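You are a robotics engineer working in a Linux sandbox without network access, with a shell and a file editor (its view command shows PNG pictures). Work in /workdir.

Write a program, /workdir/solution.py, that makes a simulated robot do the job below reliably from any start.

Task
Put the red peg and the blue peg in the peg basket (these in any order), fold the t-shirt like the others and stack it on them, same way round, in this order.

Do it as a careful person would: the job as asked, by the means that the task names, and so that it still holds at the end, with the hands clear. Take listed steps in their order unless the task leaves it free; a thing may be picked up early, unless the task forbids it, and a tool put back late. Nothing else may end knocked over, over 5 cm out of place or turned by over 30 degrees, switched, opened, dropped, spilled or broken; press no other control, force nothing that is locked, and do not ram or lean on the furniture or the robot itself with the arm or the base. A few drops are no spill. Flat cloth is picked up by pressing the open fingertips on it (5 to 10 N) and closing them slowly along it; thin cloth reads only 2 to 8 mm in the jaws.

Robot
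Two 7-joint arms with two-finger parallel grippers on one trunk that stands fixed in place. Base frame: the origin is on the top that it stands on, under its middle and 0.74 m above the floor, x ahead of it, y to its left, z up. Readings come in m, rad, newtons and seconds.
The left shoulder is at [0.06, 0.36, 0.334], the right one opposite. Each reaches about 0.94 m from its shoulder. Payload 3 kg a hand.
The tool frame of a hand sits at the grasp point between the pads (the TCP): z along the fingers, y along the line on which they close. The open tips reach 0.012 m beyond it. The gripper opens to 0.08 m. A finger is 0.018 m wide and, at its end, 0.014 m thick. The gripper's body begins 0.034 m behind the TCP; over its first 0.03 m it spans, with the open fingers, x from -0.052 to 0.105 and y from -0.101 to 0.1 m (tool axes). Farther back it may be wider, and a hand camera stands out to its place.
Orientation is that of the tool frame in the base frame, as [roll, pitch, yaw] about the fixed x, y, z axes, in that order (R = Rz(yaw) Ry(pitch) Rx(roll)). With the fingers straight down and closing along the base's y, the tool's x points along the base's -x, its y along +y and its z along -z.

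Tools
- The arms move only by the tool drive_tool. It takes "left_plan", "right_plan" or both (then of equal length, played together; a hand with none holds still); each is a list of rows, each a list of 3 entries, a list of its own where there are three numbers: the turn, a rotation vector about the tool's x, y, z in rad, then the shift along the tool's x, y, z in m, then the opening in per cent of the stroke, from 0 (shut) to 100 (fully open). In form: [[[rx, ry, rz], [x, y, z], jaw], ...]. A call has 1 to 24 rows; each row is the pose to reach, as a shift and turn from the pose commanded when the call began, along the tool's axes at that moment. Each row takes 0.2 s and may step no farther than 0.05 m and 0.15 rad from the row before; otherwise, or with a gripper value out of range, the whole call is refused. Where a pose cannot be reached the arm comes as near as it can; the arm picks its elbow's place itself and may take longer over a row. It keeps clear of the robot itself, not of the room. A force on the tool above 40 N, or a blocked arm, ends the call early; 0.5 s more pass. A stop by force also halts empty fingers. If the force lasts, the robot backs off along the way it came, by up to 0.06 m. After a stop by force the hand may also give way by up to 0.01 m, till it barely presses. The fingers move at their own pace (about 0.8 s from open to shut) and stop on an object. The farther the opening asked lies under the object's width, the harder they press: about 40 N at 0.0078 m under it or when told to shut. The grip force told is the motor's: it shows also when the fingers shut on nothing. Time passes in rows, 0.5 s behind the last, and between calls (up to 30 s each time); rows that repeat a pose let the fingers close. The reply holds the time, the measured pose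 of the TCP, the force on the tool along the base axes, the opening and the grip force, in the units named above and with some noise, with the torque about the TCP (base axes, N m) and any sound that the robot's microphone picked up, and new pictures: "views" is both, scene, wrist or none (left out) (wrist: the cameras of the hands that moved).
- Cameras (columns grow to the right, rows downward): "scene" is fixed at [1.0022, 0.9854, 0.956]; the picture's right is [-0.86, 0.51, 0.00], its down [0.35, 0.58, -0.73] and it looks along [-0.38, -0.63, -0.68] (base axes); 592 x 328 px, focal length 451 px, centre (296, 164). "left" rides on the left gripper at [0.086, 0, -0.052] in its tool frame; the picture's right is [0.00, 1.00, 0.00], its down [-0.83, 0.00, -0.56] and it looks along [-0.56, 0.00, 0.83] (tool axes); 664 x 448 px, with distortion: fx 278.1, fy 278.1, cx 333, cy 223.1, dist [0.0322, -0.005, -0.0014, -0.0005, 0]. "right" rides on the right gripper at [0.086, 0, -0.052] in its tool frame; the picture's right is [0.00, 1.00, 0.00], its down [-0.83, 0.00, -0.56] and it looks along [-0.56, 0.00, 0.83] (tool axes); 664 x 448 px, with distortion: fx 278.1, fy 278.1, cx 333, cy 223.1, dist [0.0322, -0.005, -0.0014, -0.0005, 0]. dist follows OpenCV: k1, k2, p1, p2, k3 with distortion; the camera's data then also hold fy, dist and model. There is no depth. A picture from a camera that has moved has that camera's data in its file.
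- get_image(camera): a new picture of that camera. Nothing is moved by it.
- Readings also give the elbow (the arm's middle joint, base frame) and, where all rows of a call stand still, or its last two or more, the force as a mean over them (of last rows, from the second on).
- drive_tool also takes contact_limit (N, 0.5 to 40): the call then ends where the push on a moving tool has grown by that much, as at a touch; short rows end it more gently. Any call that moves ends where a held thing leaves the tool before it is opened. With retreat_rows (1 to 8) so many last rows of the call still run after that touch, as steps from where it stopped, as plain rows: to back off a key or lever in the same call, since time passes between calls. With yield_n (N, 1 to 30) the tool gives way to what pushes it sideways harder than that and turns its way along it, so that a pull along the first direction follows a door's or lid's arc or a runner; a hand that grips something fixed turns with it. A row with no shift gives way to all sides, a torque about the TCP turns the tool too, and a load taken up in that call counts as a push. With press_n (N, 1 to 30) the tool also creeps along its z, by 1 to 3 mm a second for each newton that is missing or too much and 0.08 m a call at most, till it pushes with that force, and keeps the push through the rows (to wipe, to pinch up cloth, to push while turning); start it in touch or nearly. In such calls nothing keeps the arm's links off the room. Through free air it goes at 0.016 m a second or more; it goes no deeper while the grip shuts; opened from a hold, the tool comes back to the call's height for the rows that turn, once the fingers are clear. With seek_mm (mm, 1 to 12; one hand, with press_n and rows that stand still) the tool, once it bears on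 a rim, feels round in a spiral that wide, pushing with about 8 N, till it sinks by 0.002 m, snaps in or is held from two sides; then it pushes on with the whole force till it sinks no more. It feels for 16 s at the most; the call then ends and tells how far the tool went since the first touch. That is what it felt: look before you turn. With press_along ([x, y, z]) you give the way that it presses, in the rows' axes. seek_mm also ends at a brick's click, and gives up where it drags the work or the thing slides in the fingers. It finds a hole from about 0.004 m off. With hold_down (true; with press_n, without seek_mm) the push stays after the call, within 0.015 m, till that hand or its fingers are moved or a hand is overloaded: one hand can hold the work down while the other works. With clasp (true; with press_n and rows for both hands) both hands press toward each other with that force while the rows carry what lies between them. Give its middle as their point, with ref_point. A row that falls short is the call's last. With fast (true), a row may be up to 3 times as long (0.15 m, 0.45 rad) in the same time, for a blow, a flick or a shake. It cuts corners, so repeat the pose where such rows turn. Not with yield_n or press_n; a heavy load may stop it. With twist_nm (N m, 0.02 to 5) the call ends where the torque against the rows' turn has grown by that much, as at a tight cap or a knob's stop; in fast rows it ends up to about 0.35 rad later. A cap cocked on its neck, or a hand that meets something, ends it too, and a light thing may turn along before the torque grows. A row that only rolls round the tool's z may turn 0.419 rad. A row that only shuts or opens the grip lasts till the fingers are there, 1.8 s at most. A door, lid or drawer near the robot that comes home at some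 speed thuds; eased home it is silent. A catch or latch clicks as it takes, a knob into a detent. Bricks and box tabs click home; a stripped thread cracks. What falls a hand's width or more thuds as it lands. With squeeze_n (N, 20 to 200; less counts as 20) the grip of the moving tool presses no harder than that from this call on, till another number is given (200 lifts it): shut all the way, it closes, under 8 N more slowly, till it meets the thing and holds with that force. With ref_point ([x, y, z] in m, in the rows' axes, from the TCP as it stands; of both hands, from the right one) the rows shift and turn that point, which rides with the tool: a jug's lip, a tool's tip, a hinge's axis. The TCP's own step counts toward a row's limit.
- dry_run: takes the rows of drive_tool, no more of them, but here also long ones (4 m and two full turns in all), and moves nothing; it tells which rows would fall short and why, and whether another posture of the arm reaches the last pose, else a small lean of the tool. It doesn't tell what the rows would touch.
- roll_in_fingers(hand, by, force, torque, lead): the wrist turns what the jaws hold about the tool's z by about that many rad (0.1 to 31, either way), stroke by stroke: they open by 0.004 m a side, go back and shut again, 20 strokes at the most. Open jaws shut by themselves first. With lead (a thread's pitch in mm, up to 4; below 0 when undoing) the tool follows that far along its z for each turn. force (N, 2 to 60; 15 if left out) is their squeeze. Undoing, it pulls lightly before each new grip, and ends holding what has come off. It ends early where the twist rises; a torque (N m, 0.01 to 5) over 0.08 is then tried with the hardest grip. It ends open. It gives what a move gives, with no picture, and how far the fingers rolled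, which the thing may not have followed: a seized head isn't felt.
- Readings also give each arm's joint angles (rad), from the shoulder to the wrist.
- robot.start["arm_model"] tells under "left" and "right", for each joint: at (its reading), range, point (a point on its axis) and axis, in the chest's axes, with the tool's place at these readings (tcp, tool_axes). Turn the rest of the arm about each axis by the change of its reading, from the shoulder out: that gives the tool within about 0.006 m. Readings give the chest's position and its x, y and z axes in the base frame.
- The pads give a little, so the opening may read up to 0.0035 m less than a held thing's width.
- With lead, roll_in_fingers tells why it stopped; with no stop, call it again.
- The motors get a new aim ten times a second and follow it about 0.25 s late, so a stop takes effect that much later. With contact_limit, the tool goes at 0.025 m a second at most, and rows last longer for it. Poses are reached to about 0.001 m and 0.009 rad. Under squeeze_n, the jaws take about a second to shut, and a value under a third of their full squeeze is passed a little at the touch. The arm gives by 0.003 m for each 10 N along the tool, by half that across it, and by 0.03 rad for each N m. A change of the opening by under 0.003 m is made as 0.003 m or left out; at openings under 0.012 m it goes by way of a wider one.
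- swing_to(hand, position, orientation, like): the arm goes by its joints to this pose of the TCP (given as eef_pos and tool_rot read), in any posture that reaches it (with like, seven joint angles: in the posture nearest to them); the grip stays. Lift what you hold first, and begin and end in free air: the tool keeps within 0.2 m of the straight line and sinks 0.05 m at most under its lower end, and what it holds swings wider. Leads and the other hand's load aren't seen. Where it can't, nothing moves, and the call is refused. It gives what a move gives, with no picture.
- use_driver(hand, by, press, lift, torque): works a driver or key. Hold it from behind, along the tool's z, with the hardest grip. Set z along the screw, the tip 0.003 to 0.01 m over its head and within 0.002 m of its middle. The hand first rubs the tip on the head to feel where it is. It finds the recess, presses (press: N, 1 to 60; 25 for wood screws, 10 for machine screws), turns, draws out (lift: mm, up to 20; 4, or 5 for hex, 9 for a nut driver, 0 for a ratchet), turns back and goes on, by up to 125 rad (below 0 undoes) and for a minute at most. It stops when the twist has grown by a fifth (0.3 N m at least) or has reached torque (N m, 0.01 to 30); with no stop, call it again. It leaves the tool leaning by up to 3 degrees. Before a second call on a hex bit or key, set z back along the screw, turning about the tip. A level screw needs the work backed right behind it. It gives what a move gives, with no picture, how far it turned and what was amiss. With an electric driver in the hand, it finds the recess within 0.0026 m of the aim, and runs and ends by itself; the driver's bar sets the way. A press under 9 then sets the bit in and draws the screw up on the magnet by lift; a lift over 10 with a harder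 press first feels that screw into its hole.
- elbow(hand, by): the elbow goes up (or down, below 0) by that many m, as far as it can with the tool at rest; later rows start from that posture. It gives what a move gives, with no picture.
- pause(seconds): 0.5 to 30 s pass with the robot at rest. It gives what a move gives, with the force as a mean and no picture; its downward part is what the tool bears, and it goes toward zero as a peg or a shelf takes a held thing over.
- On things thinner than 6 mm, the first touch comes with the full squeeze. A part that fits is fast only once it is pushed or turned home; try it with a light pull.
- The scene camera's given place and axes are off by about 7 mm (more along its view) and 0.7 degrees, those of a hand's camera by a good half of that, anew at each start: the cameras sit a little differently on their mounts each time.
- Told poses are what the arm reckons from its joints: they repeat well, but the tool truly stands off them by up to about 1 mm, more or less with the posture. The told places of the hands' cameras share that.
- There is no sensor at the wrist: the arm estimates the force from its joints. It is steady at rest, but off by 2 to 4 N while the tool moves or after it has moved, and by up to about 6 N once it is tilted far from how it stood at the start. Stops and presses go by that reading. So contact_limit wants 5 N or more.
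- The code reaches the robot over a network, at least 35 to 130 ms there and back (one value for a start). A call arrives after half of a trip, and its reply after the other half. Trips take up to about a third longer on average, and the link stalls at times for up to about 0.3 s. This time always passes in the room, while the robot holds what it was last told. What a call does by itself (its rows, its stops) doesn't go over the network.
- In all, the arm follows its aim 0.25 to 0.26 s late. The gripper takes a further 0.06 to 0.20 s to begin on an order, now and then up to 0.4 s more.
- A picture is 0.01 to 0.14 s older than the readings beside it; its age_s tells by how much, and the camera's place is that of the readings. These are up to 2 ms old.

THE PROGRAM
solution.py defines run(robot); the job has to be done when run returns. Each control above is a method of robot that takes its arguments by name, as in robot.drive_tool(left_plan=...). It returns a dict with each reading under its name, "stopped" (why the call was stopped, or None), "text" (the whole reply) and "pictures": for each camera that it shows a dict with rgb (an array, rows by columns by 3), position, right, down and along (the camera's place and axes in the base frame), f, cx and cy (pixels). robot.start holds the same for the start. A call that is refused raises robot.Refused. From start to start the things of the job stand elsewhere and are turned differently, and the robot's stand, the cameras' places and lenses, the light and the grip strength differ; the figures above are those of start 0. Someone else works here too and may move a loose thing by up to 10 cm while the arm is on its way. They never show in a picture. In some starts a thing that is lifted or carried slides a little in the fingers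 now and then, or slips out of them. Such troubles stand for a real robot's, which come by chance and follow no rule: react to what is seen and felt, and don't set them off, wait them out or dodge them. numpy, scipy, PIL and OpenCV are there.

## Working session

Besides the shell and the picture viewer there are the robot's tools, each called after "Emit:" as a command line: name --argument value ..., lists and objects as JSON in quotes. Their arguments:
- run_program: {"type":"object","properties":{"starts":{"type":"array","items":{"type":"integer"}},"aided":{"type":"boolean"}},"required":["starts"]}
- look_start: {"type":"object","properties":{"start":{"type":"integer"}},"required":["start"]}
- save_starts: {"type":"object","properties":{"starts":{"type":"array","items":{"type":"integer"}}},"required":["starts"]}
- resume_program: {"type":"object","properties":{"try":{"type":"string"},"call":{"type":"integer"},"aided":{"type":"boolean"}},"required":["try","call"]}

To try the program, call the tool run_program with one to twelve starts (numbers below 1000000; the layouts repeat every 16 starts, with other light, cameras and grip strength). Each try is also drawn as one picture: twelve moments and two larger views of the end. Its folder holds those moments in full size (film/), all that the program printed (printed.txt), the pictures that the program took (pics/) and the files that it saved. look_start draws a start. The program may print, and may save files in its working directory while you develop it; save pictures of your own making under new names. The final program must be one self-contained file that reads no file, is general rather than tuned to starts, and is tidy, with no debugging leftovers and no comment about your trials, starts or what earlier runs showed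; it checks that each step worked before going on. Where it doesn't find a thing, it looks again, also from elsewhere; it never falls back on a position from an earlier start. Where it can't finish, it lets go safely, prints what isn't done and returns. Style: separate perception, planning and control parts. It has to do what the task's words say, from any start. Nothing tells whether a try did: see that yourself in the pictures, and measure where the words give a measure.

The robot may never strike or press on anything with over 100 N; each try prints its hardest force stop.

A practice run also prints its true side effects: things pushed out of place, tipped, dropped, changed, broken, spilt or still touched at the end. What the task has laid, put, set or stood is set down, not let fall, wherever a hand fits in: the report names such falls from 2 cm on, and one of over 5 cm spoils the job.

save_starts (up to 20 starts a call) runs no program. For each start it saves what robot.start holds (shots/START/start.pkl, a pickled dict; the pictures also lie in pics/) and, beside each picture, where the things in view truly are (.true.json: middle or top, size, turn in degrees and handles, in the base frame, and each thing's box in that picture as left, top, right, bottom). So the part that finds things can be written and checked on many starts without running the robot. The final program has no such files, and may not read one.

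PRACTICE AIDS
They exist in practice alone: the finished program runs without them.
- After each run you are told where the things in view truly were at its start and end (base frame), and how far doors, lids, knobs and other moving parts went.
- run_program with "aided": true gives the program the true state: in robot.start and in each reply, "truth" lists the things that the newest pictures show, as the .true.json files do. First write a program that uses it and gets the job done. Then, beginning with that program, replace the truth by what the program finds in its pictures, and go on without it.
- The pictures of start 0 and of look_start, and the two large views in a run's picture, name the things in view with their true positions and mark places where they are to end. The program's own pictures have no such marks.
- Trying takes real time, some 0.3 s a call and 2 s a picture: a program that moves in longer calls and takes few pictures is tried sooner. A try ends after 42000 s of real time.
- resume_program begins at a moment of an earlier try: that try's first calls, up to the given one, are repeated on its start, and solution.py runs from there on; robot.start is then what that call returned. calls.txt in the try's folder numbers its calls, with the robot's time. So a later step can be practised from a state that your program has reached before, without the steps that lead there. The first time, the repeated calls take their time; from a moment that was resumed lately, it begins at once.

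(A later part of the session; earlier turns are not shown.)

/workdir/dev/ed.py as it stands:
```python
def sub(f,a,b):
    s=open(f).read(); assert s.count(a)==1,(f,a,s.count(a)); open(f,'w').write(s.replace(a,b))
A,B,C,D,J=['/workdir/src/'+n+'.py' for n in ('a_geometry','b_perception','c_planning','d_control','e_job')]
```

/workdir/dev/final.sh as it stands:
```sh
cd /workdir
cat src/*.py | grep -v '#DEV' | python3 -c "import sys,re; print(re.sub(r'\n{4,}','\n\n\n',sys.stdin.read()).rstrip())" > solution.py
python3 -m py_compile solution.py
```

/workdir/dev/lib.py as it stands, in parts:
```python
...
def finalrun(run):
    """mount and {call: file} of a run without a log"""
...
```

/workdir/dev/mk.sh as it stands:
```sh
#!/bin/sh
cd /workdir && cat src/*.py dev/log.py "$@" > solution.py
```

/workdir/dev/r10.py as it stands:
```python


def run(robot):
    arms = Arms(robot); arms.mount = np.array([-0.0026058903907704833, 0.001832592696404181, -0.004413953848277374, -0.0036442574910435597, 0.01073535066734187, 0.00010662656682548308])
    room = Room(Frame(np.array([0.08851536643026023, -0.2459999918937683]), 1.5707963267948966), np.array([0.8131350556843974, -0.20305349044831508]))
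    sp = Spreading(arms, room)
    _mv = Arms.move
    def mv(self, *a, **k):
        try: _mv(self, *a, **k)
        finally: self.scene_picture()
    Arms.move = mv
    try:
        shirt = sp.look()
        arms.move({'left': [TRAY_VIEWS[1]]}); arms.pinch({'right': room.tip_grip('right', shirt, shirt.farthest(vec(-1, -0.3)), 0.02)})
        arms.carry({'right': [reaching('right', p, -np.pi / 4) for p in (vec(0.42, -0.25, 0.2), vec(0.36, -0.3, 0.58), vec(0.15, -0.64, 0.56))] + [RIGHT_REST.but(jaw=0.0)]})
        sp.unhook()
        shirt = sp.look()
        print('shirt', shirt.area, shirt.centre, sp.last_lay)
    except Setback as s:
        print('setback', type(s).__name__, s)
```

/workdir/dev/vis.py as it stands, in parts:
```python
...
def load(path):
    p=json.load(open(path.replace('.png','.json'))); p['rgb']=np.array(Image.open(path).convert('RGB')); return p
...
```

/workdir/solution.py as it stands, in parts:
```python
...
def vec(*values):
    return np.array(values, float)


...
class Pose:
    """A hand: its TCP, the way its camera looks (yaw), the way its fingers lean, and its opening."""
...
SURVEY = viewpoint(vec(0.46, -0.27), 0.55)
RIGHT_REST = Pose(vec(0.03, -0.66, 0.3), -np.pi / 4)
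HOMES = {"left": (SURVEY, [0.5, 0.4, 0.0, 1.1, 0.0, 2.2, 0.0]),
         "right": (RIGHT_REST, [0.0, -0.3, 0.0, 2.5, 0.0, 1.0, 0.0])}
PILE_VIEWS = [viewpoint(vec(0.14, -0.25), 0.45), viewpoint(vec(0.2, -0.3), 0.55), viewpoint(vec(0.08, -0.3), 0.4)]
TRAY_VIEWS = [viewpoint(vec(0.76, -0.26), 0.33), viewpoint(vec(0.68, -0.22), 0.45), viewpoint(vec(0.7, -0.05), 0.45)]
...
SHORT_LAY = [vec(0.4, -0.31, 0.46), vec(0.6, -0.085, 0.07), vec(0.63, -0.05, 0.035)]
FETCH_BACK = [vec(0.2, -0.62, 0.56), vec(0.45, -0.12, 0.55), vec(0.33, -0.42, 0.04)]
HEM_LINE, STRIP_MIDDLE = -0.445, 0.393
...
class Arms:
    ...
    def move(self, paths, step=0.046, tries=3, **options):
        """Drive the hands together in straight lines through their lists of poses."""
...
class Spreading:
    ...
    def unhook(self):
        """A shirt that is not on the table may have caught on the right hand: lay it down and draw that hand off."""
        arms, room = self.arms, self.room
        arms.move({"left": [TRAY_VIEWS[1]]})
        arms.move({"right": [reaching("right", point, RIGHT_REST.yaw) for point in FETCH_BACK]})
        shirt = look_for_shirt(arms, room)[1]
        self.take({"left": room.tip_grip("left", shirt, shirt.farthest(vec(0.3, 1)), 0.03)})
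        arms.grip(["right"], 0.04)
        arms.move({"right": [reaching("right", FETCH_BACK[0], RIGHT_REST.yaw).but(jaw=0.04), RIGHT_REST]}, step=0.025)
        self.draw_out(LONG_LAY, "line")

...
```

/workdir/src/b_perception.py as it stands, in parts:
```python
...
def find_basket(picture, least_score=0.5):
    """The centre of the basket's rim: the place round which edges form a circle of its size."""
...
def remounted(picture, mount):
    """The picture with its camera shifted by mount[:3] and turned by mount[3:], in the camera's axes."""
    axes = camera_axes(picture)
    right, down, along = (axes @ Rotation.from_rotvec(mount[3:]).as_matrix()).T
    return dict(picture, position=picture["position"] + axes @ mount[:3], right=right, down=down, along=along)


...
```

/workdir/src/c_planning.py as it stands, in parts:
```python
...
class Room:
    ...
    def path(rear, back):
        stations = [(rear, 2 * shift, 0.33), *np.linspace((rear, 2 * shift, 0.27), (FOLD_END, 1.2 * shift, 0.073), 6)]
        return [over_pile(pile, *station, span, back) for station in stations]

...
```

```bash
cd /workdir; grep -v SCENE runs/070_start640002/log.txt | cut -c1-420 | tail -8
```

```text
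14 drive_tool t=1074.0 l:[0.679,-0.261,0.358] y-1.57 o79.8 F[1,0,-1] q[0.3,0.5,-0.1,1.2,-0.3,1.9,-0.6] r:[0.504,-0.199,0.015] y0.14 o55.0 F[2,2,4] q[0.7,1.0,0.3,1.4,-0.4,0.8,0.2]
16 drive_tool t=1076.3 l:[0.679,-0.261,0.358] y-1.57 o79.8 F[0,0,-1] q[0.3,0.5,-0.1,1.2,-0.3,1.9,-0.6] r:[0.504,-0.199,0.015] y0.14 o3.7 F[1,1,2] q[0.7,1.0,0.3,1.4,-0.4,0.8,0.2]
17 drive_tool t=1080.3 l:[0.679,-0.261,0.358] y-1.57 o79.8 F[1,0,0] q[0.3,0.5,-0.1,1.2,-0.3,1.9,-0.6] r:[0.361,-0.299,0.578] y-0.78 o3.7 F[1,2,-3] q[0.5,0.1,0.3,1.3,-0.0,1.8,0.8]
18 drive_tool t=1084.1 l:[0.679,-0.261,0.358] y-1.57 o79.8 F[0,0,-1] q[0.3,0.5,-0.1,1.2,-0.3,1.9,-0.6] r:[0.032,-0.661,0.301] y-0.78 o3.7 F[2,2,-3] q[0.1,-0.3,-0.3,2.5,-0.1,1.0,-0.1]
20 drive_tool t=1085.0 l:[0.68,-0.262,0.358] y-1.57 o79.8 F[0,0,-1] q[0.3,0.5,-0.1,1.2,-0.3,1.9,-0.6] r:[0.032,-0.661,0.302] y-0.78 o3.7 F[2,2,-3] q[0.1,-0.3,-0.3,2.5,-0.1,1.0,-0.1]
22 drive_tool t=1089.3 l:[0.68,-0.262,0.359] y-1.57 o79.8 F[0,0,-1] q[0.3,0.5,-0.1,1.2,-0.3,1.9,-0.6] r:[0.38,-0.259,0.552] y-0.78 o3.7 F[0,-2,-1] q[0.5,0.0,0.4,1.5,0.0,1.4,0.8] | right hand out of reach, approached as far as the arm can: row 17 (row 17: the arm would meet the other arm; short by 0.027 m and 0.017 rad)
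23 drive_tool t=1090.3 l:[0.68,-0.263,0.358] y-1.57 o79.8 F[0,0,-2] q[0.3,0.5,-0.1,1.2,-0.3,1.9,-0.6] r:[0.381,-0.258,0.554] y-0.78 o3.7 F[3,-1,-3] q[0.5,0.0,0.4,1.5,0.0,1.4,0.8] | right hand out of reach, approached as far as the arm can: row 2 (row 2: the arm would meet the other arm; short by 0.026 m and 0.017 rad)
24 drive_tool t=1091.2 l:[0.68,-0.262,0.358] y-1.57 o79.8 F[1,0,-2] q[0.3,0.5,-0.1,1.2,-0.3,1.9,-0.6] r:[0.381,-0.258,0.552] y-0.78 o3.7 F[1,0,-2] q[0.5,0.0,0.4,1.5,0.0,1.4,0.8] | right hand out of reach, approached as far as the arm can: row 2 (row 2: the arm would meet the other arm; short by 0.026 m and 0.017 rad)
```

```bash
cd /workdir && python3 - <<'EOF'
exec(open('dev/ed.py').read())
sub(C,"vec(0.45, -0.12, 0.55), vec(0.33","vec(0.47, -0.19, 0.55), vec(0.33")
sub(C,"RIGHT_REST = Pose(vec(0.03, -0.66, 0.3), -np.pi / 4)\n","RIGHT_REST = Pose(vec(0.03, -0.66, 0.3), -np.pi / 4)\nLEFT_ASIDE = Pose(vec(0.78, 0.06, 0.25), -1.2)\n")
sub(J,'arms.move({"left": [TRAY_VIEWS[1]]})','arms.move({"left": [LEFT_ASIDE]})')
EOF
sh dev/mk.sh dev/r10.py; python3 -m py_compile solution.py
```

```text
(no output)
```

Emit:
resume_program --try "063_start640002" --call 482

```text
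start 640002: the program ran to its end; ended at 1136 s after 50 calls; force stops 0; side effects: none; picture: runs/071_start640002/film.png
truly, at the start (base frame, m): red peg middle [0.81, 0.317, 0.018], turned 45.0 degrees; peg basket top [0.721, 0.433, 0.015], turned -130.0 degrees; blue peg middle [0.849, 0.363, 0.018], turned 54.0 degrees; yellow t-shirt middle [0.473, 0.121, 0.035], its own corners (two of the hem, then the upper outer ends) [[0.419, 0.181, 0.002], [0.486, 0.141, 0.001], [0.415, 0.04, 0.001], [0.482, 0.216, 0.003]], the middle of its top edge [0.5, 0.019, 0.002], 17% lying open; folded yellow t-shirt middle [0.243, -0.107, 0.041], turned 43.0 degrees
truly, at the end (base frame, m): red peg middle [0.728, 0.441, 0.023], turned 47.0 degrees; peg basket top [0.721, 0.433, 0.015], turned -130.0 degrees; blue peg middle [0.714, 0.423, 0.023], turned 48.0 degrees; yellow t-shirt middle [0.52, 0.309, 0.017], its own corners (two of the hem, then the upper outer ends) [[0.437, 0.337, 0.002], [0.44, 0.58, 0.009], [0.471, 0.306, 0.008], [0.515, 0.203, 0.001]], the middle of its top edge [0.541, 0.131, 0.008], 36% lying open
shirt 0.054051999999999996 [ 0.58246696 -0.14962732] line
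```

```bash
cd /workdir; grep -v SCENE runs/071_start640002/log.txt | grep -E 'short|STOP' | cut -c1-420; python3 - <<'EOF'
import glob,os
from PIL import Image
fs=sorted(glob.glob('runs/071_start640002/pics/*scene.png'),key=lambda f:int(os.path.basename(f).split('_')[0]))[-12:]
W=Image.new('RGB',(4*400,3*222))
for i,f in enumerate(fs): W.paste(Image.open(f).resize((400,222)),(i%4*400,i//4*222))
W.save('view/a.png')
EOF
```

```text
(no output)
```

View /workdir/view/a.png

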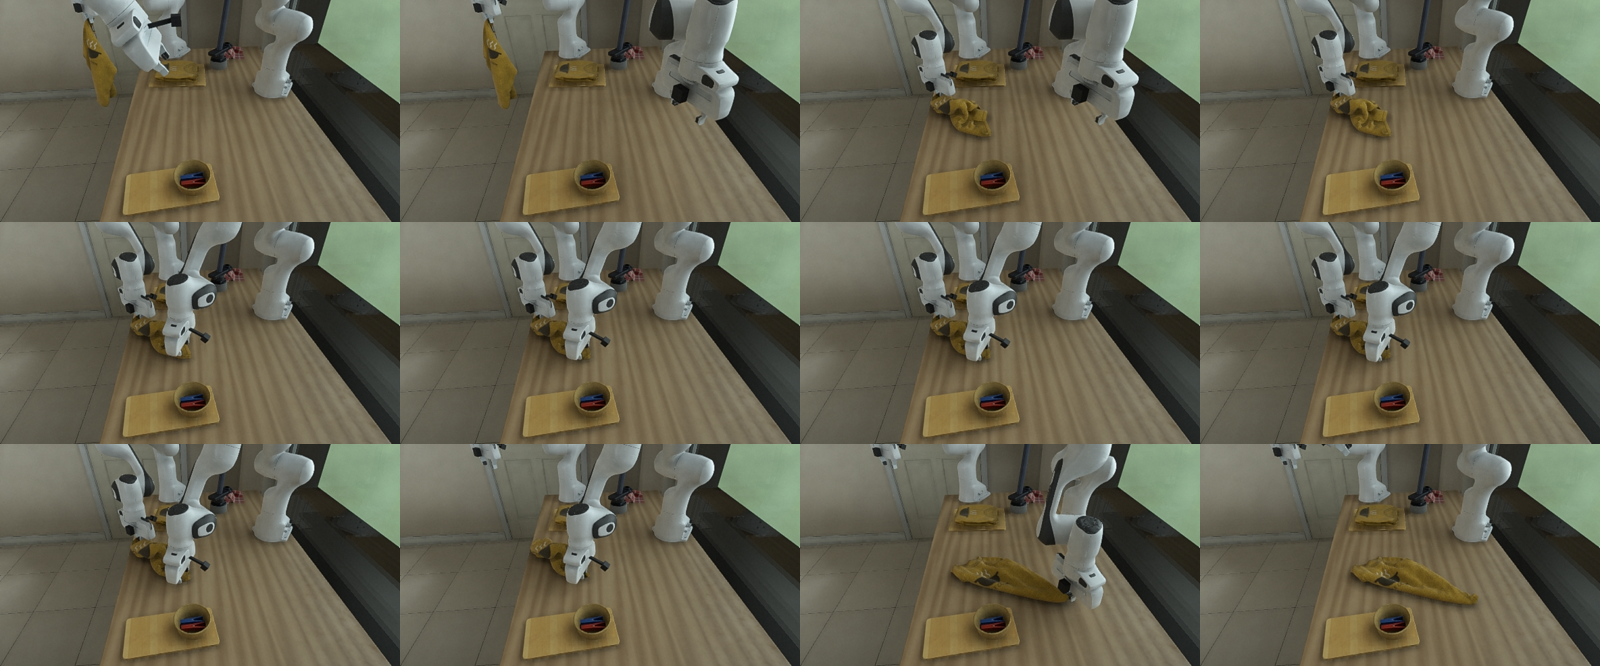

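```bash
cd /workdir && sh dev/final.sh && cp solution.py final_v072.py && cp -r src src_v072 && grep -n 'log(\|tee(\|DEV' solution.py; diff final_v062.py solution.py; python3 -m pyflakes solution.py 2>/dev/null; awk 'length>126' solution.py | wc -l
```

```text
110:        self.red, self.green, self.blue = np.log(cv2.GaussianBlur(rgb, (0, 0), 0.8) + 4).transpose(2, 0, 1)
134:        red, green, blue = np.log(rgb[seen] + 4).T
450c450
<     """By how much a folded shirt's outline differs from the size of the others."""
---
>     """By how much a folded shirt's outline differs from the size and the straight sides of the others."""
453c453,454
<     return max(abs(np.ptp(a) - FOLDED_LENGTH), np.ptp(b) - FOLDED_WIDTH, FOLDED_WIDTH - width)
---
>     bulge = np.abs(vec(b.min(), b.max()) - bundle.sides(frame, 0.02, 0.2)).max()
>     return max(abs(np.ptp(a) - FOLDED_LENGTH), np.ptp(b) - FOLDED_WIDTH, FOLDED_WIDTH - width, bulge + 0.01)
597a599
> LEFT_ASIDE = Pose(vec(0.78, 0.06, 0.25), -1.2)
601c603
< TRAY_VIEWS = [viewpoint(vec(0.76, -0.26), 0.33), viewpoint(vec(0.7, -0.3), 0.48), viewpoint(vec(0.7, -0.05), 0.45)]
---
> TRAY_VIEWS = [viewpoint(vec(0.76, -0.26), 0.33), viewpoint(vec(0.68, -0.22), 0.45), viewpoint(vec(0.7, -0.05), 0.45)]
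603c605
< SHIRT_VIEWS = [viewpoint(vec(0.5, -0.12), 0.6), viewpoint(vec(0.3, -0.3), 0.58)]
---
> SHIRT_VIEWS = [viewpoint(vec(0.5, -0.12), 0.6), viewpoint(vec(0.3, -0.28), 0.56)]
605a608
> FETCH_BACK = [vec(0.2, -0.62, 0.56), vec(0.47, -0.19, 0.55), vec(0.33, -0.42, 0.04)]
624,625c627,628
<         pile_end = self.pile.corners(FOLDED_LENGTH, FOLDED_WIDTH)[:, 0].max()
<         return float(np.clip(pile_end + 0.243, 0.45, 0.47))
---
>         by_hem, by_cuff = self.pile.corners(FOLDED_LENGTH, FOLDED_WIDTH)[1:3, 0] + vec(0.243, 0.275)
>         return float(np.clip(min(max(by_hem, by_cuff), self.basket[0] - 0.29), 0.45, 0.495))
811c814
<     return carry_line(grips, [(room.middle + du, v + dv, z, angle) for du, dv, z in (
---
>     return carry_line(grips, [(min(room.middle, 0.47) + du, v + dv, z, angle) for du, dv, z in (
873a877,884
> def splayed(pile, pair):
>     """Low over the pile the left hand leans away from the right one, as far as the table lets it."""
>     def clears_table(pose):
>         return (pose.point + HAND_BODY @ pose.axes().T)[:, 2].min() > 0.012
> 
>     return dict(pair, left=leaned(pair["left"], -pile.across, (0.13, 0.09, 0.05, 0.0), clears_table))
> 
> 
889c900
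<     return [wrists_apart(pile, pair) for pair in pairs[:-2]] + pairs[-2:]
---
>     return [wrists_apart(pile, pair) for pair in pairs[:-2]] + [splayed(pile, pair) for pair in pairs[-2:]]
923a935,938
> class NotSeen(Setback):
>     """A thing shows in none of the views that were tried."""
> 
> 
1104c1119
< SLACKS = (0.0, 0.002, 0.005, 0.03)  # how much more each further folding of the shirt may be off
---
> SLACKS = (0.0, 0.0, 0.0, 0.002, 0.005, 0.03)  # how much more each further folding of the shirt may be off
1129c1144
<     raise Setback(f"the {name} is nowhere to be seen")
---
>     raise NotSeen(f"the {name} is nowhere to be seen")
1139a1155,1158
> def look_for_shirt(arms, room):
>     return look_for(arms, "shirt", lambda picture: find_shirt(picture, room.pile, room.basket), SHIRT_VIEWS)
> 
> 
1173,1174c1192
<     shirt = find_shirt(picture, room.pile, room.basket)
<     return shirt or look_for(arms, "shirt", lambda seen: find_shirt(seen, room.pile, room.basket), SHIRT_VIEWS)[1]
---
>     return find_shirt(picture, room.pile, room.basket) or look_for_shirt(arms, room)[1]
1268c1286
<                 shirt = look_at_shirt(self.arms, self.room)
---
>                 shirt = self.look()
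1276a1295,1296
>                 if self.misses > 9:
>                     break
1278a1299,1316
>     def look(self):
>         try:
>             return look_at_shirt(self.arms, self.room)
>         except NotSeen:
>             self.unhook()
>             return look_at_shirt(self.arms, self.room)
> 
>     def unhook(self):
>         """A shirt that is not on the table may have caught on the right hand: lay it down and draw that hand off."""
>         arms, room = self.arms, self.room
>         arms.move({"left": [LEFT_ASIDE]})
>         arms.move({"right": [reaching("right", point, RIGHT_REST.yaw) for point in FETCH_BACK]})
>         shirt = look_for_shirt(arms, room)[1]
>         self.take({"left": room.tip_grip("left", shirt, shirt.farthest(vec(0.3, 1)), 0.03)})
>         arms.grip(["right"], 0.04)
>         arms.move({"right": [reaching("right", FETCH_BACK[0], RIGHT_REST.yaw).but(jaw=0.04), RIGHT_REST]}, step=0.025)
>         self.draw_out(LONG_LAY, "line")
> 
1280c1318,1319
<         return norm(hem.origin - vec(self.room.middle, HEM_LINE)) < 0.035 and abs(hem.angle - np.pi / 2) < 0.12
---
>         square = abs(hem.angle - np.pi / 2) < 0.12 and hem.place(0.32, 0.0)[0] > self.room.middle - 0.022
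>         return square and norm(hem.origin - vec(self.room.middle, HEM_LINE)) < 0.035
1
```

Emit:
run_program --starts '[800000,800013,800002,800006,800003,800007,800011,800001,800005,800009,800010,800015]'

```text
start 800000: the program ran to its end; ended at 556 s after 261 calls; force stops 0; side effects: none; picture: runs/072_start800000/film.png
truly, at the start (base frame, m): red peg middle [0.747, 0.301, 0.018], turned 23.0 degrees; peg basket top [0.708, 0.442, 0.015], turned -152.0 degrees; blue peg middle [0.8, 0.329, 0.018], turned 32.0 degrees; yellow t-shirt middle [0.446, 0.119, 0.035], its own corners (two of the hem, then the upper outer ends) [[0.5, 0.059, 0.002], [0.434, 0.1, 0.001], [0.504, 0.201, 0.001], [0.438, 0.025, 0.003]], the middle of its top edge [0.419, 0.221, 0.002], 17% lying open; peg basket middle [0.708, 0.442, 0.033], turned -152.0 degrees; peg board middle [0.739, 0.381, 0.005], turned 28.0 degrees; folded yellow t-shirt middle [0.274, -0.114, 0.041], turned 39.0 degrees
truly, at the end (base frame, m): red peg middle [0.722, 0.465, 0.023], turned 25.0 degrees; peg basket top [0.711, 0.461, 0.015], turned -153.0 degrees; blue peg middle [0.701, 0.455, 0.023], turned 21.0 degrees; yellow t-shirt middle [0.279, -0.124, 0.066], its own corners (two of the hem, then the upper outer ends) [[0.204, -0.037, 0.066], [0.238, -0.016, 0.059], [0.322, -0.073, 0.068], [0.225, -0.126, 0.072]], the middle of its top edge [0.223, -0.021, 0.063], 26% lying open

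start 800013: the program ran to its end; ended at 356 s after 172 calls; force stops 0; side effects: none; picture: runs/072_start800013/film.png
truly, at the start (base frame, m): red peg middle [0.781, 0.283, 0.018], turned 33.0 degrees; peg basket top [0.717, 0.414, 0.015], turned -142.0 degrees; blue peg middle [0.828, 0.32, 0.018], turned 42.0 degrees; yellow t-shirt middle [0.446, 0.119, 0.035], its own corners (two of the hem, then the upper outer ends) [[0.5, 0.059, 0.002], [0.434, 0.1, 0.001], [0.504, 0.201, 0.001], [0.438, 0.025, 0.003]], the middle of its top edge [0.419, 0.221, 0.002], 17% lying open; folded yellow t-shirt middle [0.256, -0.105, 0.041], turned 30.0 degrees; peg basket middle [0.717, 0.414, 0.033], turned -142.0 degrees; folded yellow t-shirt middle [0.249, -0.098, 0.02], turned 27.0 degrees; shirt board middle [0.251, -0.102, 0.005], turned 28.0 degrees; peg board middle [0.758, 0.36, 0.005], turned 38.0 degrees
truly, at the end (base frame, m): red peg middle [0.726, 0.42, 0.023], turned 35.0 degrees; peg basket top [0.717, 0.414, 0.015], turned -142.0 degrees; blue peg middle [0.708, 0.407, 0.023], turned 32.0 degrees; yellow t-shirt middle [0.26, -0.115, 0.067], its own corners (two of the hem, then the upper outer ends) [[0.142, -0.016, 0.049], [0.228, 0.006, 0.063], [0.31, -0.097, 0.074], [0.285, -0.066, 0.073]], the middle of its top edge [0.21, -0.009, 0.065], 25% lying open

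start 800002: the program ran to its end; ended at 417 s after 201 calls; force stops 0; side effects: none; picture: runs/072_start800002/film.png
truly, at the start (base frame, m): red peg middle [0.81, 0.317, 0.018], turned 45.0 degrees; peg basket top [0.721, 0.433, 0.015], turned -130.0 degrees; blue peg middle [0.849, 0.363, 0.018], turned 54.0 degrees; yellow t-shirt middle [0.473, 0.121, 0.035], its own corners (two of the hem, then the upper outer ends) [[0.419, 0.181, 0.002], [0.486, 0.141, 0.001], [0.415, 0.04, 0.001], [0.482, 0.216, 0.003]], the middle of its top edge [0.5, 0.019, 0.002], 17% lying open; peg basket middle [0.721, 0.433, 0.033], turned -130.0 degrees; peg board middle [0.772, 0.389, 0.005], turned 50.0 degrees
truly, at the end (base frame, m): red peg middle [0.729, 0.442, 0.023], turned 44.0 degrees; peg basket top [0.719, 0.435, 0.015], turned -131.0 degrees; blue peg middle [0.713, 0.427, 0.023], turned 43.0 degrees; yellow t-shirt middle [0.248, -0.117, 0.069], its own corners (two of the hem, then the upper outer ends) [[0.133, -0.092, 0.058], [0.193, -0.035, 0.065], [0.283, -0.082, 0.069], [0.245, -0.089, 0.07]], the middle of its top edge [0.164, -0.032, 0.053], 26% lying open
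setback: the left hand holds nothing
setback: the left hand holds nothing

start 800006: the program ran to its end; ended at 680 s after 307 calls; force stops 0; side effects: none; picture: runs/072_start800006/film.png
truly, at the start (base frame, m): red peg middle [0.792, 0.333, 0.018], turned 51.0 degrees; peg basket top [0.692, 0.44, 0.015], turned -125.0 degrees; blue peg middle [0.826, 0.383, 0.018], turned 60.0 degrees; yellow t-shirt middle [0.446, 0.119, 0.035], its own corners (two of the hem, then the upper outer ends) [[0.5, 0.059, 0.002], [0.434, 0.1, 0.001], [0.504, 0.201, 0.001], [0.438, 0.025, 0.003]], the middle of its top edge [0.419, 0.221, 0.002], 17% lying open; peg basket middle [0.692, 0.44, 0.033], turned -125.0 degrees
truly, at the end (base frame, m): red peg middle [0.698, 0.45, 0.023], turned 53.0 degrees; peg basket top [0.69, 0.441, 0.015], turned -126.0 degrees; blue peg middle [0.683, 0.431, 0.023], turned 49.0 degrees; yellow t-shirt middle [0.236, -0.106, 0.066], its own corners (two of the hem, then the upper outer ends) [[0.118, -0.068, 0.063], [0.166, -0.017, 0.064], [0.269, -0.032, 0.076], [0.216, -0.07, 0.063]], the middle of its top edge [0.133, -0.048, 0.067], 25% lying open
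setback: the right hand holds nothing

start 800003: the program ran to its end; ended at 491 s after 248 calls; force stops 1, the hardest at 50 N; side effects: none; picture: runs/072_start800003/film.png
truly, at the start (base frame, m): red peg middle [0.767, 0.295, 0.018], turned 53.0 degrees; peg basket top [0.663, 0.398, 0.015], turned -123.0 degrees; blue peg middle [0.8, 0.346, 0.018], turned 62.0 degrees; yellow t-shirt middle [0.473, 0.121, 0.035], its own corners (two of the hem, then the upper outer ends) [[0.419, 0.181, 0.002], [0.486, 0.141, 0.001], [0.415, 0.04, 0.001], [0.482, 0.215, 0.003]], the middle of its top edge [0.5, 0.019, 0.002], 17% lying open; folded yellow t-shirt middle [0.209, -0.16, 0.041], turned 22.0 degrees; peg basket middle [0.663, 0.398, 0.033], turned -123.0 degrees
truly, at the end (base frame, m): red peg middle [0.672, 0.407, 0.023], turned 53.0 degrees; peg basket top [0.664, 0.398, 0.015], turned -123.0 degrees; blue peg middle [0.657, 0.387, 0.023], turned 54.0 degrees; yellow t-shirt middle [0.217, -0.171, 0.065], its own corners (two of the hem, then the upper outer ends) [[0.174, -0.059, 0.062], [0.215, -0.031, 0.061], [0.281, -0.125, 0.068], [0.179, -0.141, 0.079]], the middle of its top edge [0.189, -0.061, 0.064], 25% lying open
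setback: stopped in row 1 (left hand): the force on the tool passed its limit at 50 N (the readings are from after the stop); the

start 800007: the program ran to its end; ended at 343 s after 177 calls; force stops 0; side effects: none; picture: runs/072_start800007/film.png
truly, at the start (base frame, m): red peg middle [0.778, 0.276, 0.018], turned 49.0 degrees; peg basket top [0.681, 0.386, 0.015], turned -127.0 degrees; blue peg middle [0.814, 0.325, 0.018], turned 58.0 degrees; yellow t-shirt middle [0.446, 0.119, 0.035], its own corners (two of the hem, then the upper outer ends) [[0.5, 0.059, 0.002], [0.434, 0.1, 0.001], [0.504, 0.201, 0.001], [0.438, 0.025, 0.003]], the middle of its top edge [0.419, 0.221, 0.002], 17% lying open; peg basket middle [0.681, 0.386, 0.033], turned -127.0 degrees
truly, at the end (base frame, m): red peg middle [0.686, 0.392, 0.023], turned 51.0 degrees; peg basket top [0.68, 0.386, 0.015], turned -126.0 degrees; blue peg middle [0.673, 0.375, 0.023], turned 51.0 degrees; yellow t-shirt middle [0.224, -0.147, 0.066], its own corners (two of the hem, then the upper outer ends) [[0.169, -0.05, 0.061], [0.224, -0.022, 0.06], [0.272, -0.121, 0.061], [0.228, -0.143, 0.063]], the middle of its top edge [0.183, -0.039, 0.061], 27% lying open

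start 800011: the program ran to its end; ended at 510 s after 238 calls; force stops 0; side effects: none; picture: runs/072_start800011/film.png
truly, at the start (base frame, m): red peg middle [0.762, 0.33, 0.018], turned 55.0 degrees; peg basket top [0.654, 0.427, 0.015], turned -120.0 degrees; blue peg middle [0.792, 0.382, 0.018], turned 64.0 degrees; yellow t-shirt middle [0.473, 0.121, 0.035], its own corners (two of the hem, then the upper outer ends) [[0.419, 0.181, 0.002], [0.486, 0.141, 0.001], [0.415, 0.04, 0.001], [0.482, 0.216, 0.003]], the middle of its top edge [0.5, 0.019, 0.002], 17% lying open; peg basket middle [0.654, 0.427, 0.033], turned -120.0 degrees; peg board middle [0.712, 0.393, 0.005], turned 60.0 degrees
truly, at the end (base frame, m): red peg middle [0.662, 0.441, 0.023], turned 58.0 degrees; peg basket top [0.655, 0.431, 0.015], turned -121.0 degrees; blue peg middle [0.649, 0.421, 0.023], turned 55.0 degrees; yellow t-shirt middle [0.277, -0.119, 0.067], its own corners (two of the hem, then the upper outer ends) [[0.198, -0.027, 0.063], [0.276, -0.005, 0.06], [0.302, -0.071, 0.07], [0.257, -0.067, 0.062]], the middle of its top edge [0.23, -0.008, 0.055], 26% lying open

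start 800001: the program ran to its end; ended at 484 s after 223 calls; force stops 0; side effects: none; picture: runs/072_start800001/film.png
truly, at the start (base frame, m): red peg middle [0.77, 0.308, 0.018], turned 51.0 degrees; peg basket top [0.67, 0.414, 0.015], turned -125.0 degrees; blue peg middle [0.804, 0.357, 0.018], turned 60.0 degrees; yellow t-shirt middle [0.473, 0.121, 0.035], its own corners (two of the hem, then the upper outer ends) [[0.419, 0.181, 0.002], [0.486, 0.141, 0.001], [0.415, 0.04, 0.001], [0.482, 0.216, 0.003]], the middle of its top edge [0.5, 0.019, 0.002], 17% lying open; peg basket middle [0.67, 0.414, 0.033], turned -125.0 degrees
truly, at the end (base frame, m): red peg middle [0.676, 0.423, 0.023], turned 53.0 degrees; peg basket top [0.669, 0.415, 0.015], turned -125.0 degrees; blue peg middle [0.663, 0.405, 0.023], turned 53.0 degrees; yellow t-shirt middle [0.271, -0.122, 0.069], its own corners (two of the hem, then the upper outer ends) [[0.147, -0.111, 0.056], [0.222, -0.012, 0.071], [0.26, -0.108, 0.057], [0.247, -0.121, 0.075]], the middle of its top edge [0.186, -0.049, 0.055], 26% lying open

start 800005: the program ran to its end; ended at 446 s after 202 calls; force stops 0; side effects: none; picture: runs/072_start800005/film.png
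truly, at the start (base frame, m): red peg middle [0.794, 0.296, 0.018], turned 59.0 degrees; peg basket top [0.679, 0.386, 0.015], turned -116.0 degrees; blue peg middle [0.82, 0.35, 0.018], turned 68.0 degrees; yellow t-shirt middle [0.473, 0.121, 0.035], its own corners (two of the hem, then the upper outer ends) [[0.419, 0.181, 0.002], [0.486, 0.141, 0.001], [0.415, 0.04, 0.001], [0.482, 0.216, 0.003]], the middle of its top edge [0.5, 0.019, 0.002], 17% lying open; peg basket middle [0.679, 0.386, 0.033], turned -116.0 degrees; folded yellow t-shirt middle [0.258, -0.136, 0.041], turned 42.0 degrees; folded yellow t-shirt middle [0.251, -0.129, 0.02], turned 39.0 degrees; shirt board middle [0.252, -0.133, 0.005], turned 40.0 degrees
truly, at the end (base frame, m): red peg middle [0.686, 0.4, 0.023], turned 61.0 degrees; peg basket top [0.679, 0.39, 0.015], turned -117.0 degrees; blue peg middle [0.674, 0.379, 0.023], turned 59.0 degrees; yellow t-shirt middle [0.265, -0.144, 0.064], its own corners (two of the hem, then the upper outer ends) [[0.143, -0.077, 0.075], [0.212, -0.022, 0.061], [0.278, -0.093, 0.06], [0.217, -0.195, 0.064]], the middle of its top edge [0.193, -0.049, 0.063], 27% lying open

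start 800009: the program ran to its end; ended at 366 s after 176 calls; force stops 0; side effects: none; picture: runs/072_start800009/film.png
truly, at the start (base frame, m): red peg middle [0.745, 0.296, 0.018], turned 27.0 degrees; peg basket top [0.696, 0.433, 0.015], turned -148.0 degrees; blue peg middle [0.797, 0.327, 0.018], turned 36.0 degrees; yellow t-shirt middle [0.458, 0.105, 0.037], its own corners (two of the hem, then the upper outer ends) [[0.419, 0.048, 0.002], [0.429, 0.101, 0.002], [0.529, 0.189, 0.001], [0.493, 0.05, 0.005]], the middle of its top edge [0.487, 0.124, 0.058], 17% lying open; peg basket middle [0.696, 0.433, 0.033], turned -148.0 degrees; peg board middle [0.732, 0.375, 0.005], turned 32.0 degrees; folded yellow t-shirt middle [0.246, -0.099, 0.041], turned 53.0 degrees
truly, at the end (base frame, m): red peg middle [0.709, 0.442, 0.023], turned 32.0 degrees; peg basket top [0.698, 0.436, 0.015], turned -149.0 degrees; blue peg middle [0.688, 0.431, 0.023], turned 28.0 degrees; yellow t-shirt middle [0.253, -0.101, 0.067], its own corners (two of the hem, then the upper outer ends) [[0.136, -0.079, 0.069], [0.208, 0.028, 0.06], [0.3, -0.054, 0.078], [0.226, -0.085, 0.059]], the middle of its top edge [0.171, -0.02, 0.058], 25% lying open

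start 800010: the program ran to its end; ended at 967 s after 425 calls; force stops 0; side effects: none; picture: runs/072_start800010/film.png
truly, at the start (base frame, m): red peg middle [0.763, 0.289, 0.018], turned 29.0 degrees; peg basket top [0.708, 0.425, 0.015], turned -146.0 degrees; blue peg middle [0.813, 0.323, 0.018], turned 38.0 degrees; yellow t-shirt middle [0.446, 0.119, 0.035], its own corners (two of the hem, then the upper outer ends) [[0.5, 0.059, 0.002], [0.434, 0.1, 0.001], [0.504, 0.201, 0.001], [0.438, 0.025, 0.003]], the middle of its top edge [0.419, 0.221, 0.002], 17% lying open; peg basket middle [0.708, 0.425, 0.033], turned -146.0 degrees; peg board middle [0.746, 0.368, 0.005], turned 34.0 degrees
truly, at the end (base frame, m): red peg middle [0.719, 0.431, 0.023], turned 31.0 degrees; peg basket top [0.709, 0.426, 0.015], turned -147.0 degrees; blue peg middle [0.702, 0.42, 0.023], turned 32.0 degrees; yellow t-shirt middle [0.172, -0.179, 0.067], its own corners (two of the hem, then the upper outer ends) [[0.091, -0.11, 0.062], [0.133, -0.078, 0.057], [0.215, -0.11, 0.075], [0.076, -0.183, 0.071]], the middle of its top edge [0.086, -0.087, 0.051], 27% lying open
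setback: the bundle is not of the others' size

start 800015: the program ran to its end; ended at 526 s after 239 calls; force stops 0; side effects: none; picture: runs/072_start800015/film.png
truly, at the start (base frame, m): red peg middle [0.785, 0.344, 0.018], turned 52.0 degrees; peg basket top [0.682, 0.448, 0.015], turned -124.0 degrees; blue peg middle [0.818, 0.393, 0.018], turned 61.0 degrees; yellow t-shirt middle [0.473, 0.121, 0.035], its own corners (two of the hem, then the upper outer ends) [[0.419, 0.181, 0.002], [0.486, 0.141, 0.001], [0.415, 0.04, 0.001], [0.482, 0.215, 0.003]], the middle of its top edge [0.5, 0.019, 0.002], 17% lying open; peg basket middle [0.682, 0.448, 0.033], turned -124.0 degrees
truly, at the end (base frame, m): red peg middle [0.69, 0.456, 0.023], turned 55.0 degrees; peg basket top [0.683, 0.448, 0.015], turned -124.0 degrees; blue peg middle [0.676, 0.439, 0.023], turned 53.0 degrees; yellow t-shirt middle [0.201, -0.169, 0.066], its own corners (two of the hem, then the upper outer ends) [[0.069, -0.149, 0.056], [0.127, -0.08, 0.056], [0.195, -0.096, 0.071], [0.164, -0.167, 0.064]], the middle of its top edge [0.094, -0.109, 0.053], 27% lying open
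```

```bash
cd /workdir; cat dev/endpics.py; OUT=a python3 dev/endpics.py $(for s in 800000 800013 800002 800006 800003 800007; do echo 072_start$s; done); OUT=b python3 dev/endpics.py $(for s in 800011 800001 800005 800009 800010 800015; do echo 072_start$s; done)
```

```text
# pile-aligned top views of the finished stack, for runs of the final build (no log)
exec(open('/workdir/dev/lib.py').read())
out=[]
for r in sys.argv[1:]:
    d=glob.glob('/workdir/runs/%s*'%r)[0]; r=os.path.basename(d)
    fs=lefts(r)
    # the stack picture: last picture whose eye is near the pile; the pile picture: last one before with a pile seen from near
    pics=[(f,load(f)) for f in fs[-8:]]
    eyes=[(BASE_TO_TABLE@p['position']) for f,p in pics]
    near=[i for i,e in enumerate(eyes) if e[0]<0.3]
    si=near[-1]; pi=[i for i in near[:-1] if find_pile(pics[i][1]) is not None][-1]
    p=find_pile(pics[pi][1]); st=find_stack(pics[si][1])
    a,b=p.local(st.border)
    pr=vec(*p.local(st.print_place))-vec(FOLDED_LENGTH/2-PRINT_FROM_COLLAR,0)
    pb=TopView(pics[pi][1],PILE_TOP-0.004,PILE_AREA).bundles(); pb=[x for x in pb if x.print_place is not None][0]
    pa,pbb=p.local(pb.border)
    print(r,os.path.basename(pics[pi][0]),os.path.basename(pics[si][0]),'pile a %.3f %.3f b %.3f %.3f'%(pa.min(),pa.max(),pbb.min(),pbb.max()),'| stack a %.3f %.3f b %.3f %.3f'%(a.min(),a.max(),b.min(),b.max()),'print off',pr.round(3),'mis %.3f'%misplacement(st,p))
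    v=TopView(pics[si][1],0.063,(0,0.01,0,0.01))
    R=0.0007
    A,B=np.meshgrid(np.arange(0.16,-0.16,-R),np.arange(-0.15,0.15,R),indexing='ij')
    im=v._resample(p.place(A,B))[0].astype(np.uint8).copy()
    px=lambda a,b:(int((b+0.15)/R),int((0.16-a)/R))
    cv2.rectangle(im,px(0.114,-0.095),px(-0.114,0.095),(0,255,255),1)
    cv2.putText(im,r[4:],(3,16),0,0.55,(255,255,255),1)
    out.append(im)
sheet(out,int(os.environ.get('COLS',3)),'/workdir/view/%s.png'%os.environ.get('OUT','a'))
072_start800000 279_left.png 299_left.png pile a -0.113 0.113 b -0.097 0.104 | stack a -0.126 0.112 b -0.098 0.103 print off [-0.001  0.002] mis 0.012
072_start800013 182_left.png 204_left.png pile a -0.113 0.113 b -0.098 0.105 | stack a -0.118 0.117 b -0.101 0.101 print off [-0.     0.001] mis 0.006
072_start800002 214_left.png 236_left.png pile a -0.117 0.117 b -0.092 0.112 | stack a -0.123 0.111 b -0.096 0.110 print off [0.01  0.013] mis 0.015
072_start800006 330_left.png 350_left.png pile a -0.114 0.114 b -0.098 0.108 | stack a -0.120 0.116 b -0.105 0.103 print off [0.005 0.003] mis 0.010
072_start800003 253_left.png 283_left.png pile a -0.111 0.111 b -0.096 0.104 | stack a -0.122 0.109 b -0.092 0.102 print off [-0.013  0.008] mis 0.013
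072_start800007 183_left.png 208_left.png pile a -0.114 0.114 b -0.098 0.109 | stack a -0.124 0.111 b -0.103 0.113 print off [-0.002  0.004] mis 0.018
072_start800011 252_left.png 274_left.png pile a -0.114 0.114 b -0.099 0.106 | stack a -0.129 0.112 b -0.098 0.101 print off [0.004 0.001] mis 0.015
072_start800001 237_left.png 260_left.png pile a -0.115 0.115 b -0.099 0.108 | stack a -0.120 0.115 b -0.101 0.112 print off [0.01  0.008] mis 0.017
072_start800005 217_left.png 239_left.png pile a -0.117 0.117 b -0.097 0.109 | stack a -0.127 0.126 b -0.100 0.112 print off [-0.003  0.01 ] mis 0.017
072_start800009 183_left.png 205_left.png pile a -0.118 0.118 b -0.099 0.109 | stack a -0.121 0.119 b -0.098 0.108 print off [0.007 0.017] mis 0.017
072_start800010 453_left.png 473_left.png pile a -0.114 0.114 b -0.091 0.111 | stack a -0.120 0.126 b -0.095 0.109 print off [0.016 0.002] mis 0.016
072_start800015 254_left.png 277_left.png pile a -0.114 0.114 b -0.095 0.109 | stack a -0.123 0.124 b -0.096 0.106 print off [0.007 0.008] mis 0.011
```

View /workdir/view/a.png

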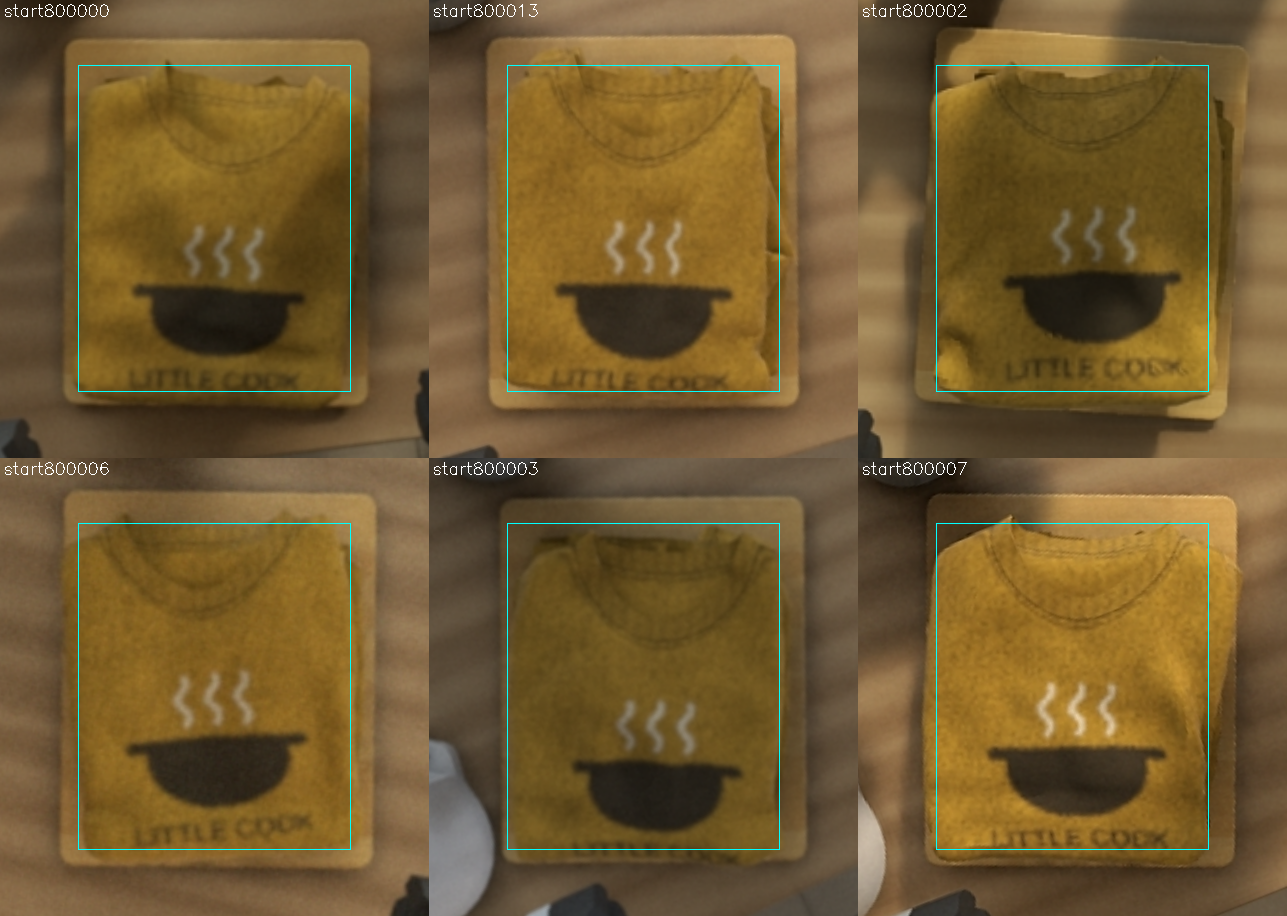

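View /workdir/view/b.png

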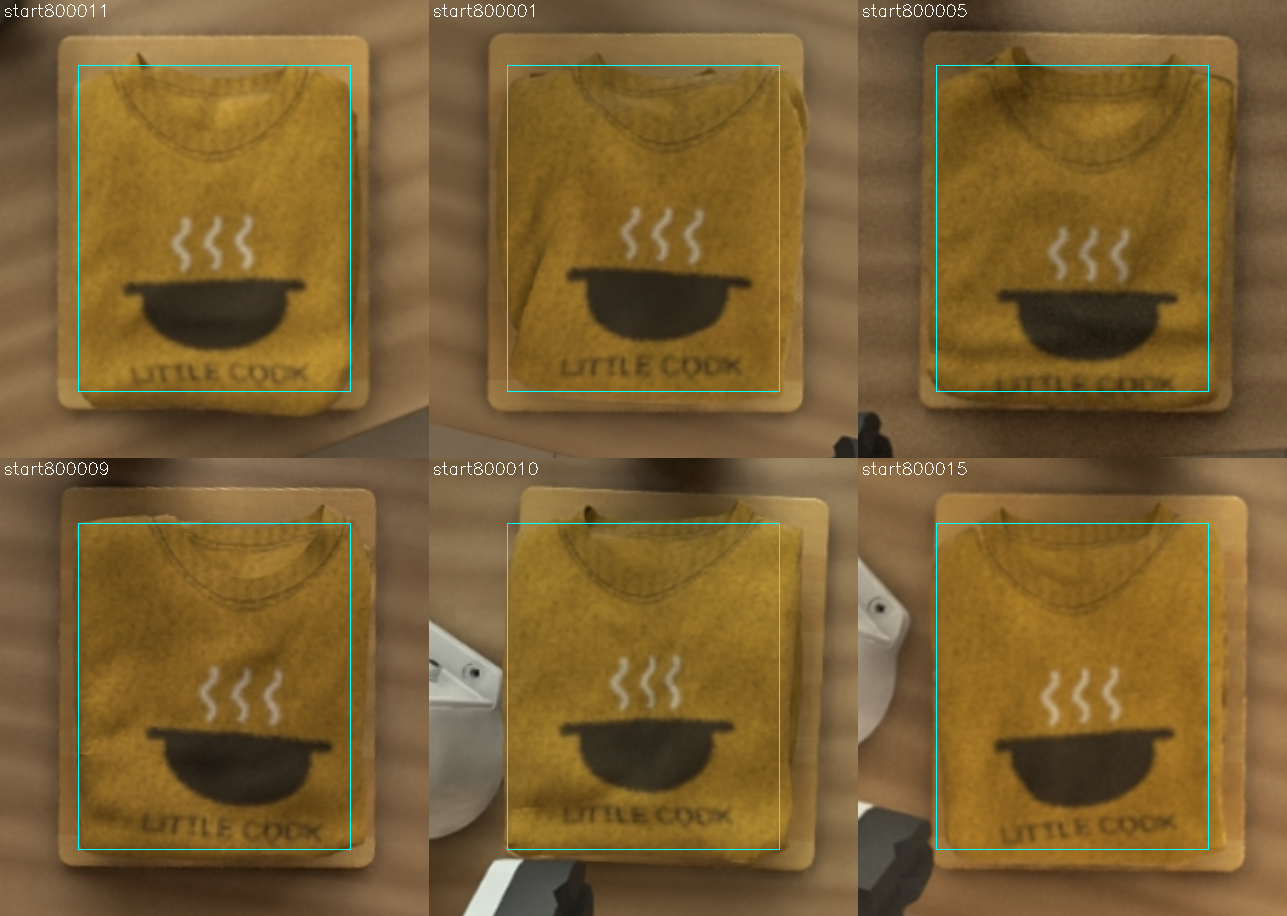

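```bash
cd /workdir && cat > /tmp/v.py <<'EOF'
exec(open('/workdir/dev/lib.py').read())
for r in ('072_start800000','072_start800011','072_start800005'):
    m,room,P=finalrun(r); out=[]
    for c,f in P.items():
        if 'left' in f:
            b=find_basket(remounted(load(f),m))
            if b is not None: out.append(f"{c}:{((b-room.basket)*1000).round().astype(int).tolist()}")
    print(r,round(room.middle,3),room.basket.round(3),' '.join(out))
EOF
python3 /tmp/v.py
```

```text
072_start800000 0.495 [ 0.812 -0.188] 2:[0, 0] 6:[0, 0] 8:[0, -1] 10:[0, 0] 12:[0, 0] 14:[0, 0] 27:[0, 0] 40:[4, -1] 42:[3, -2] 48:[3, -2] 59:[3, -2] 69:[3, -2] 82:[3, -2] 95:[3, -2] 108:[3, -2] 120:[3, -2] 133:[3, -2] 145:[3, -2] 158:[16, 10] 171:[16, 10] 184:[16, 10] 195:[16, 10] 203:[16, 11] 214:[16, 10] 229:[16, 10] 240:[16, 10] 260:[16, 11]
072_start800011 0.475 [ 0.765 -0.161] 3:[-2, 0] 7:[-1, 0] 9:[-1, 0] 11:[0, 0] 13:[0, 0] 15:[0, 0] 28:[2, 2] 41:[4, 2] 43:[1, 3] 49:[1, 2] 60:[1, 2] 71:[1, 2] 83:[1, 2] 95:[1, 2] 108:[1, 2] 122:[1, 3] 135:[1, 2] 147:[1, 3] 160:[2, 3] 171:[1, 2] 179:[2, 3] 190:[1, 3] 204:[1, 3] 215:[2, 2] 237:[4, 2]
072_start800005 0.46 [ 0.753 -0.207] 4:[-1, 0] 8:[1, -1] 10:[0, 0] 12:[0, 0] 14:[0, 0] 16:[0, -1] 29:[1, 0] 42:[2, 2] 44:[2, 4] 50:[2, 3] 61:[2, 3] 73:[2, 2] 85:[1, 4] 98:[2, 3] 111:[2, 3] 124:[2, 3] 135:[2, 3] 143:[2, 3] 154:[2, 3] 169:[2, 3] 180:[2, 3] 201:[3, 2]
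```

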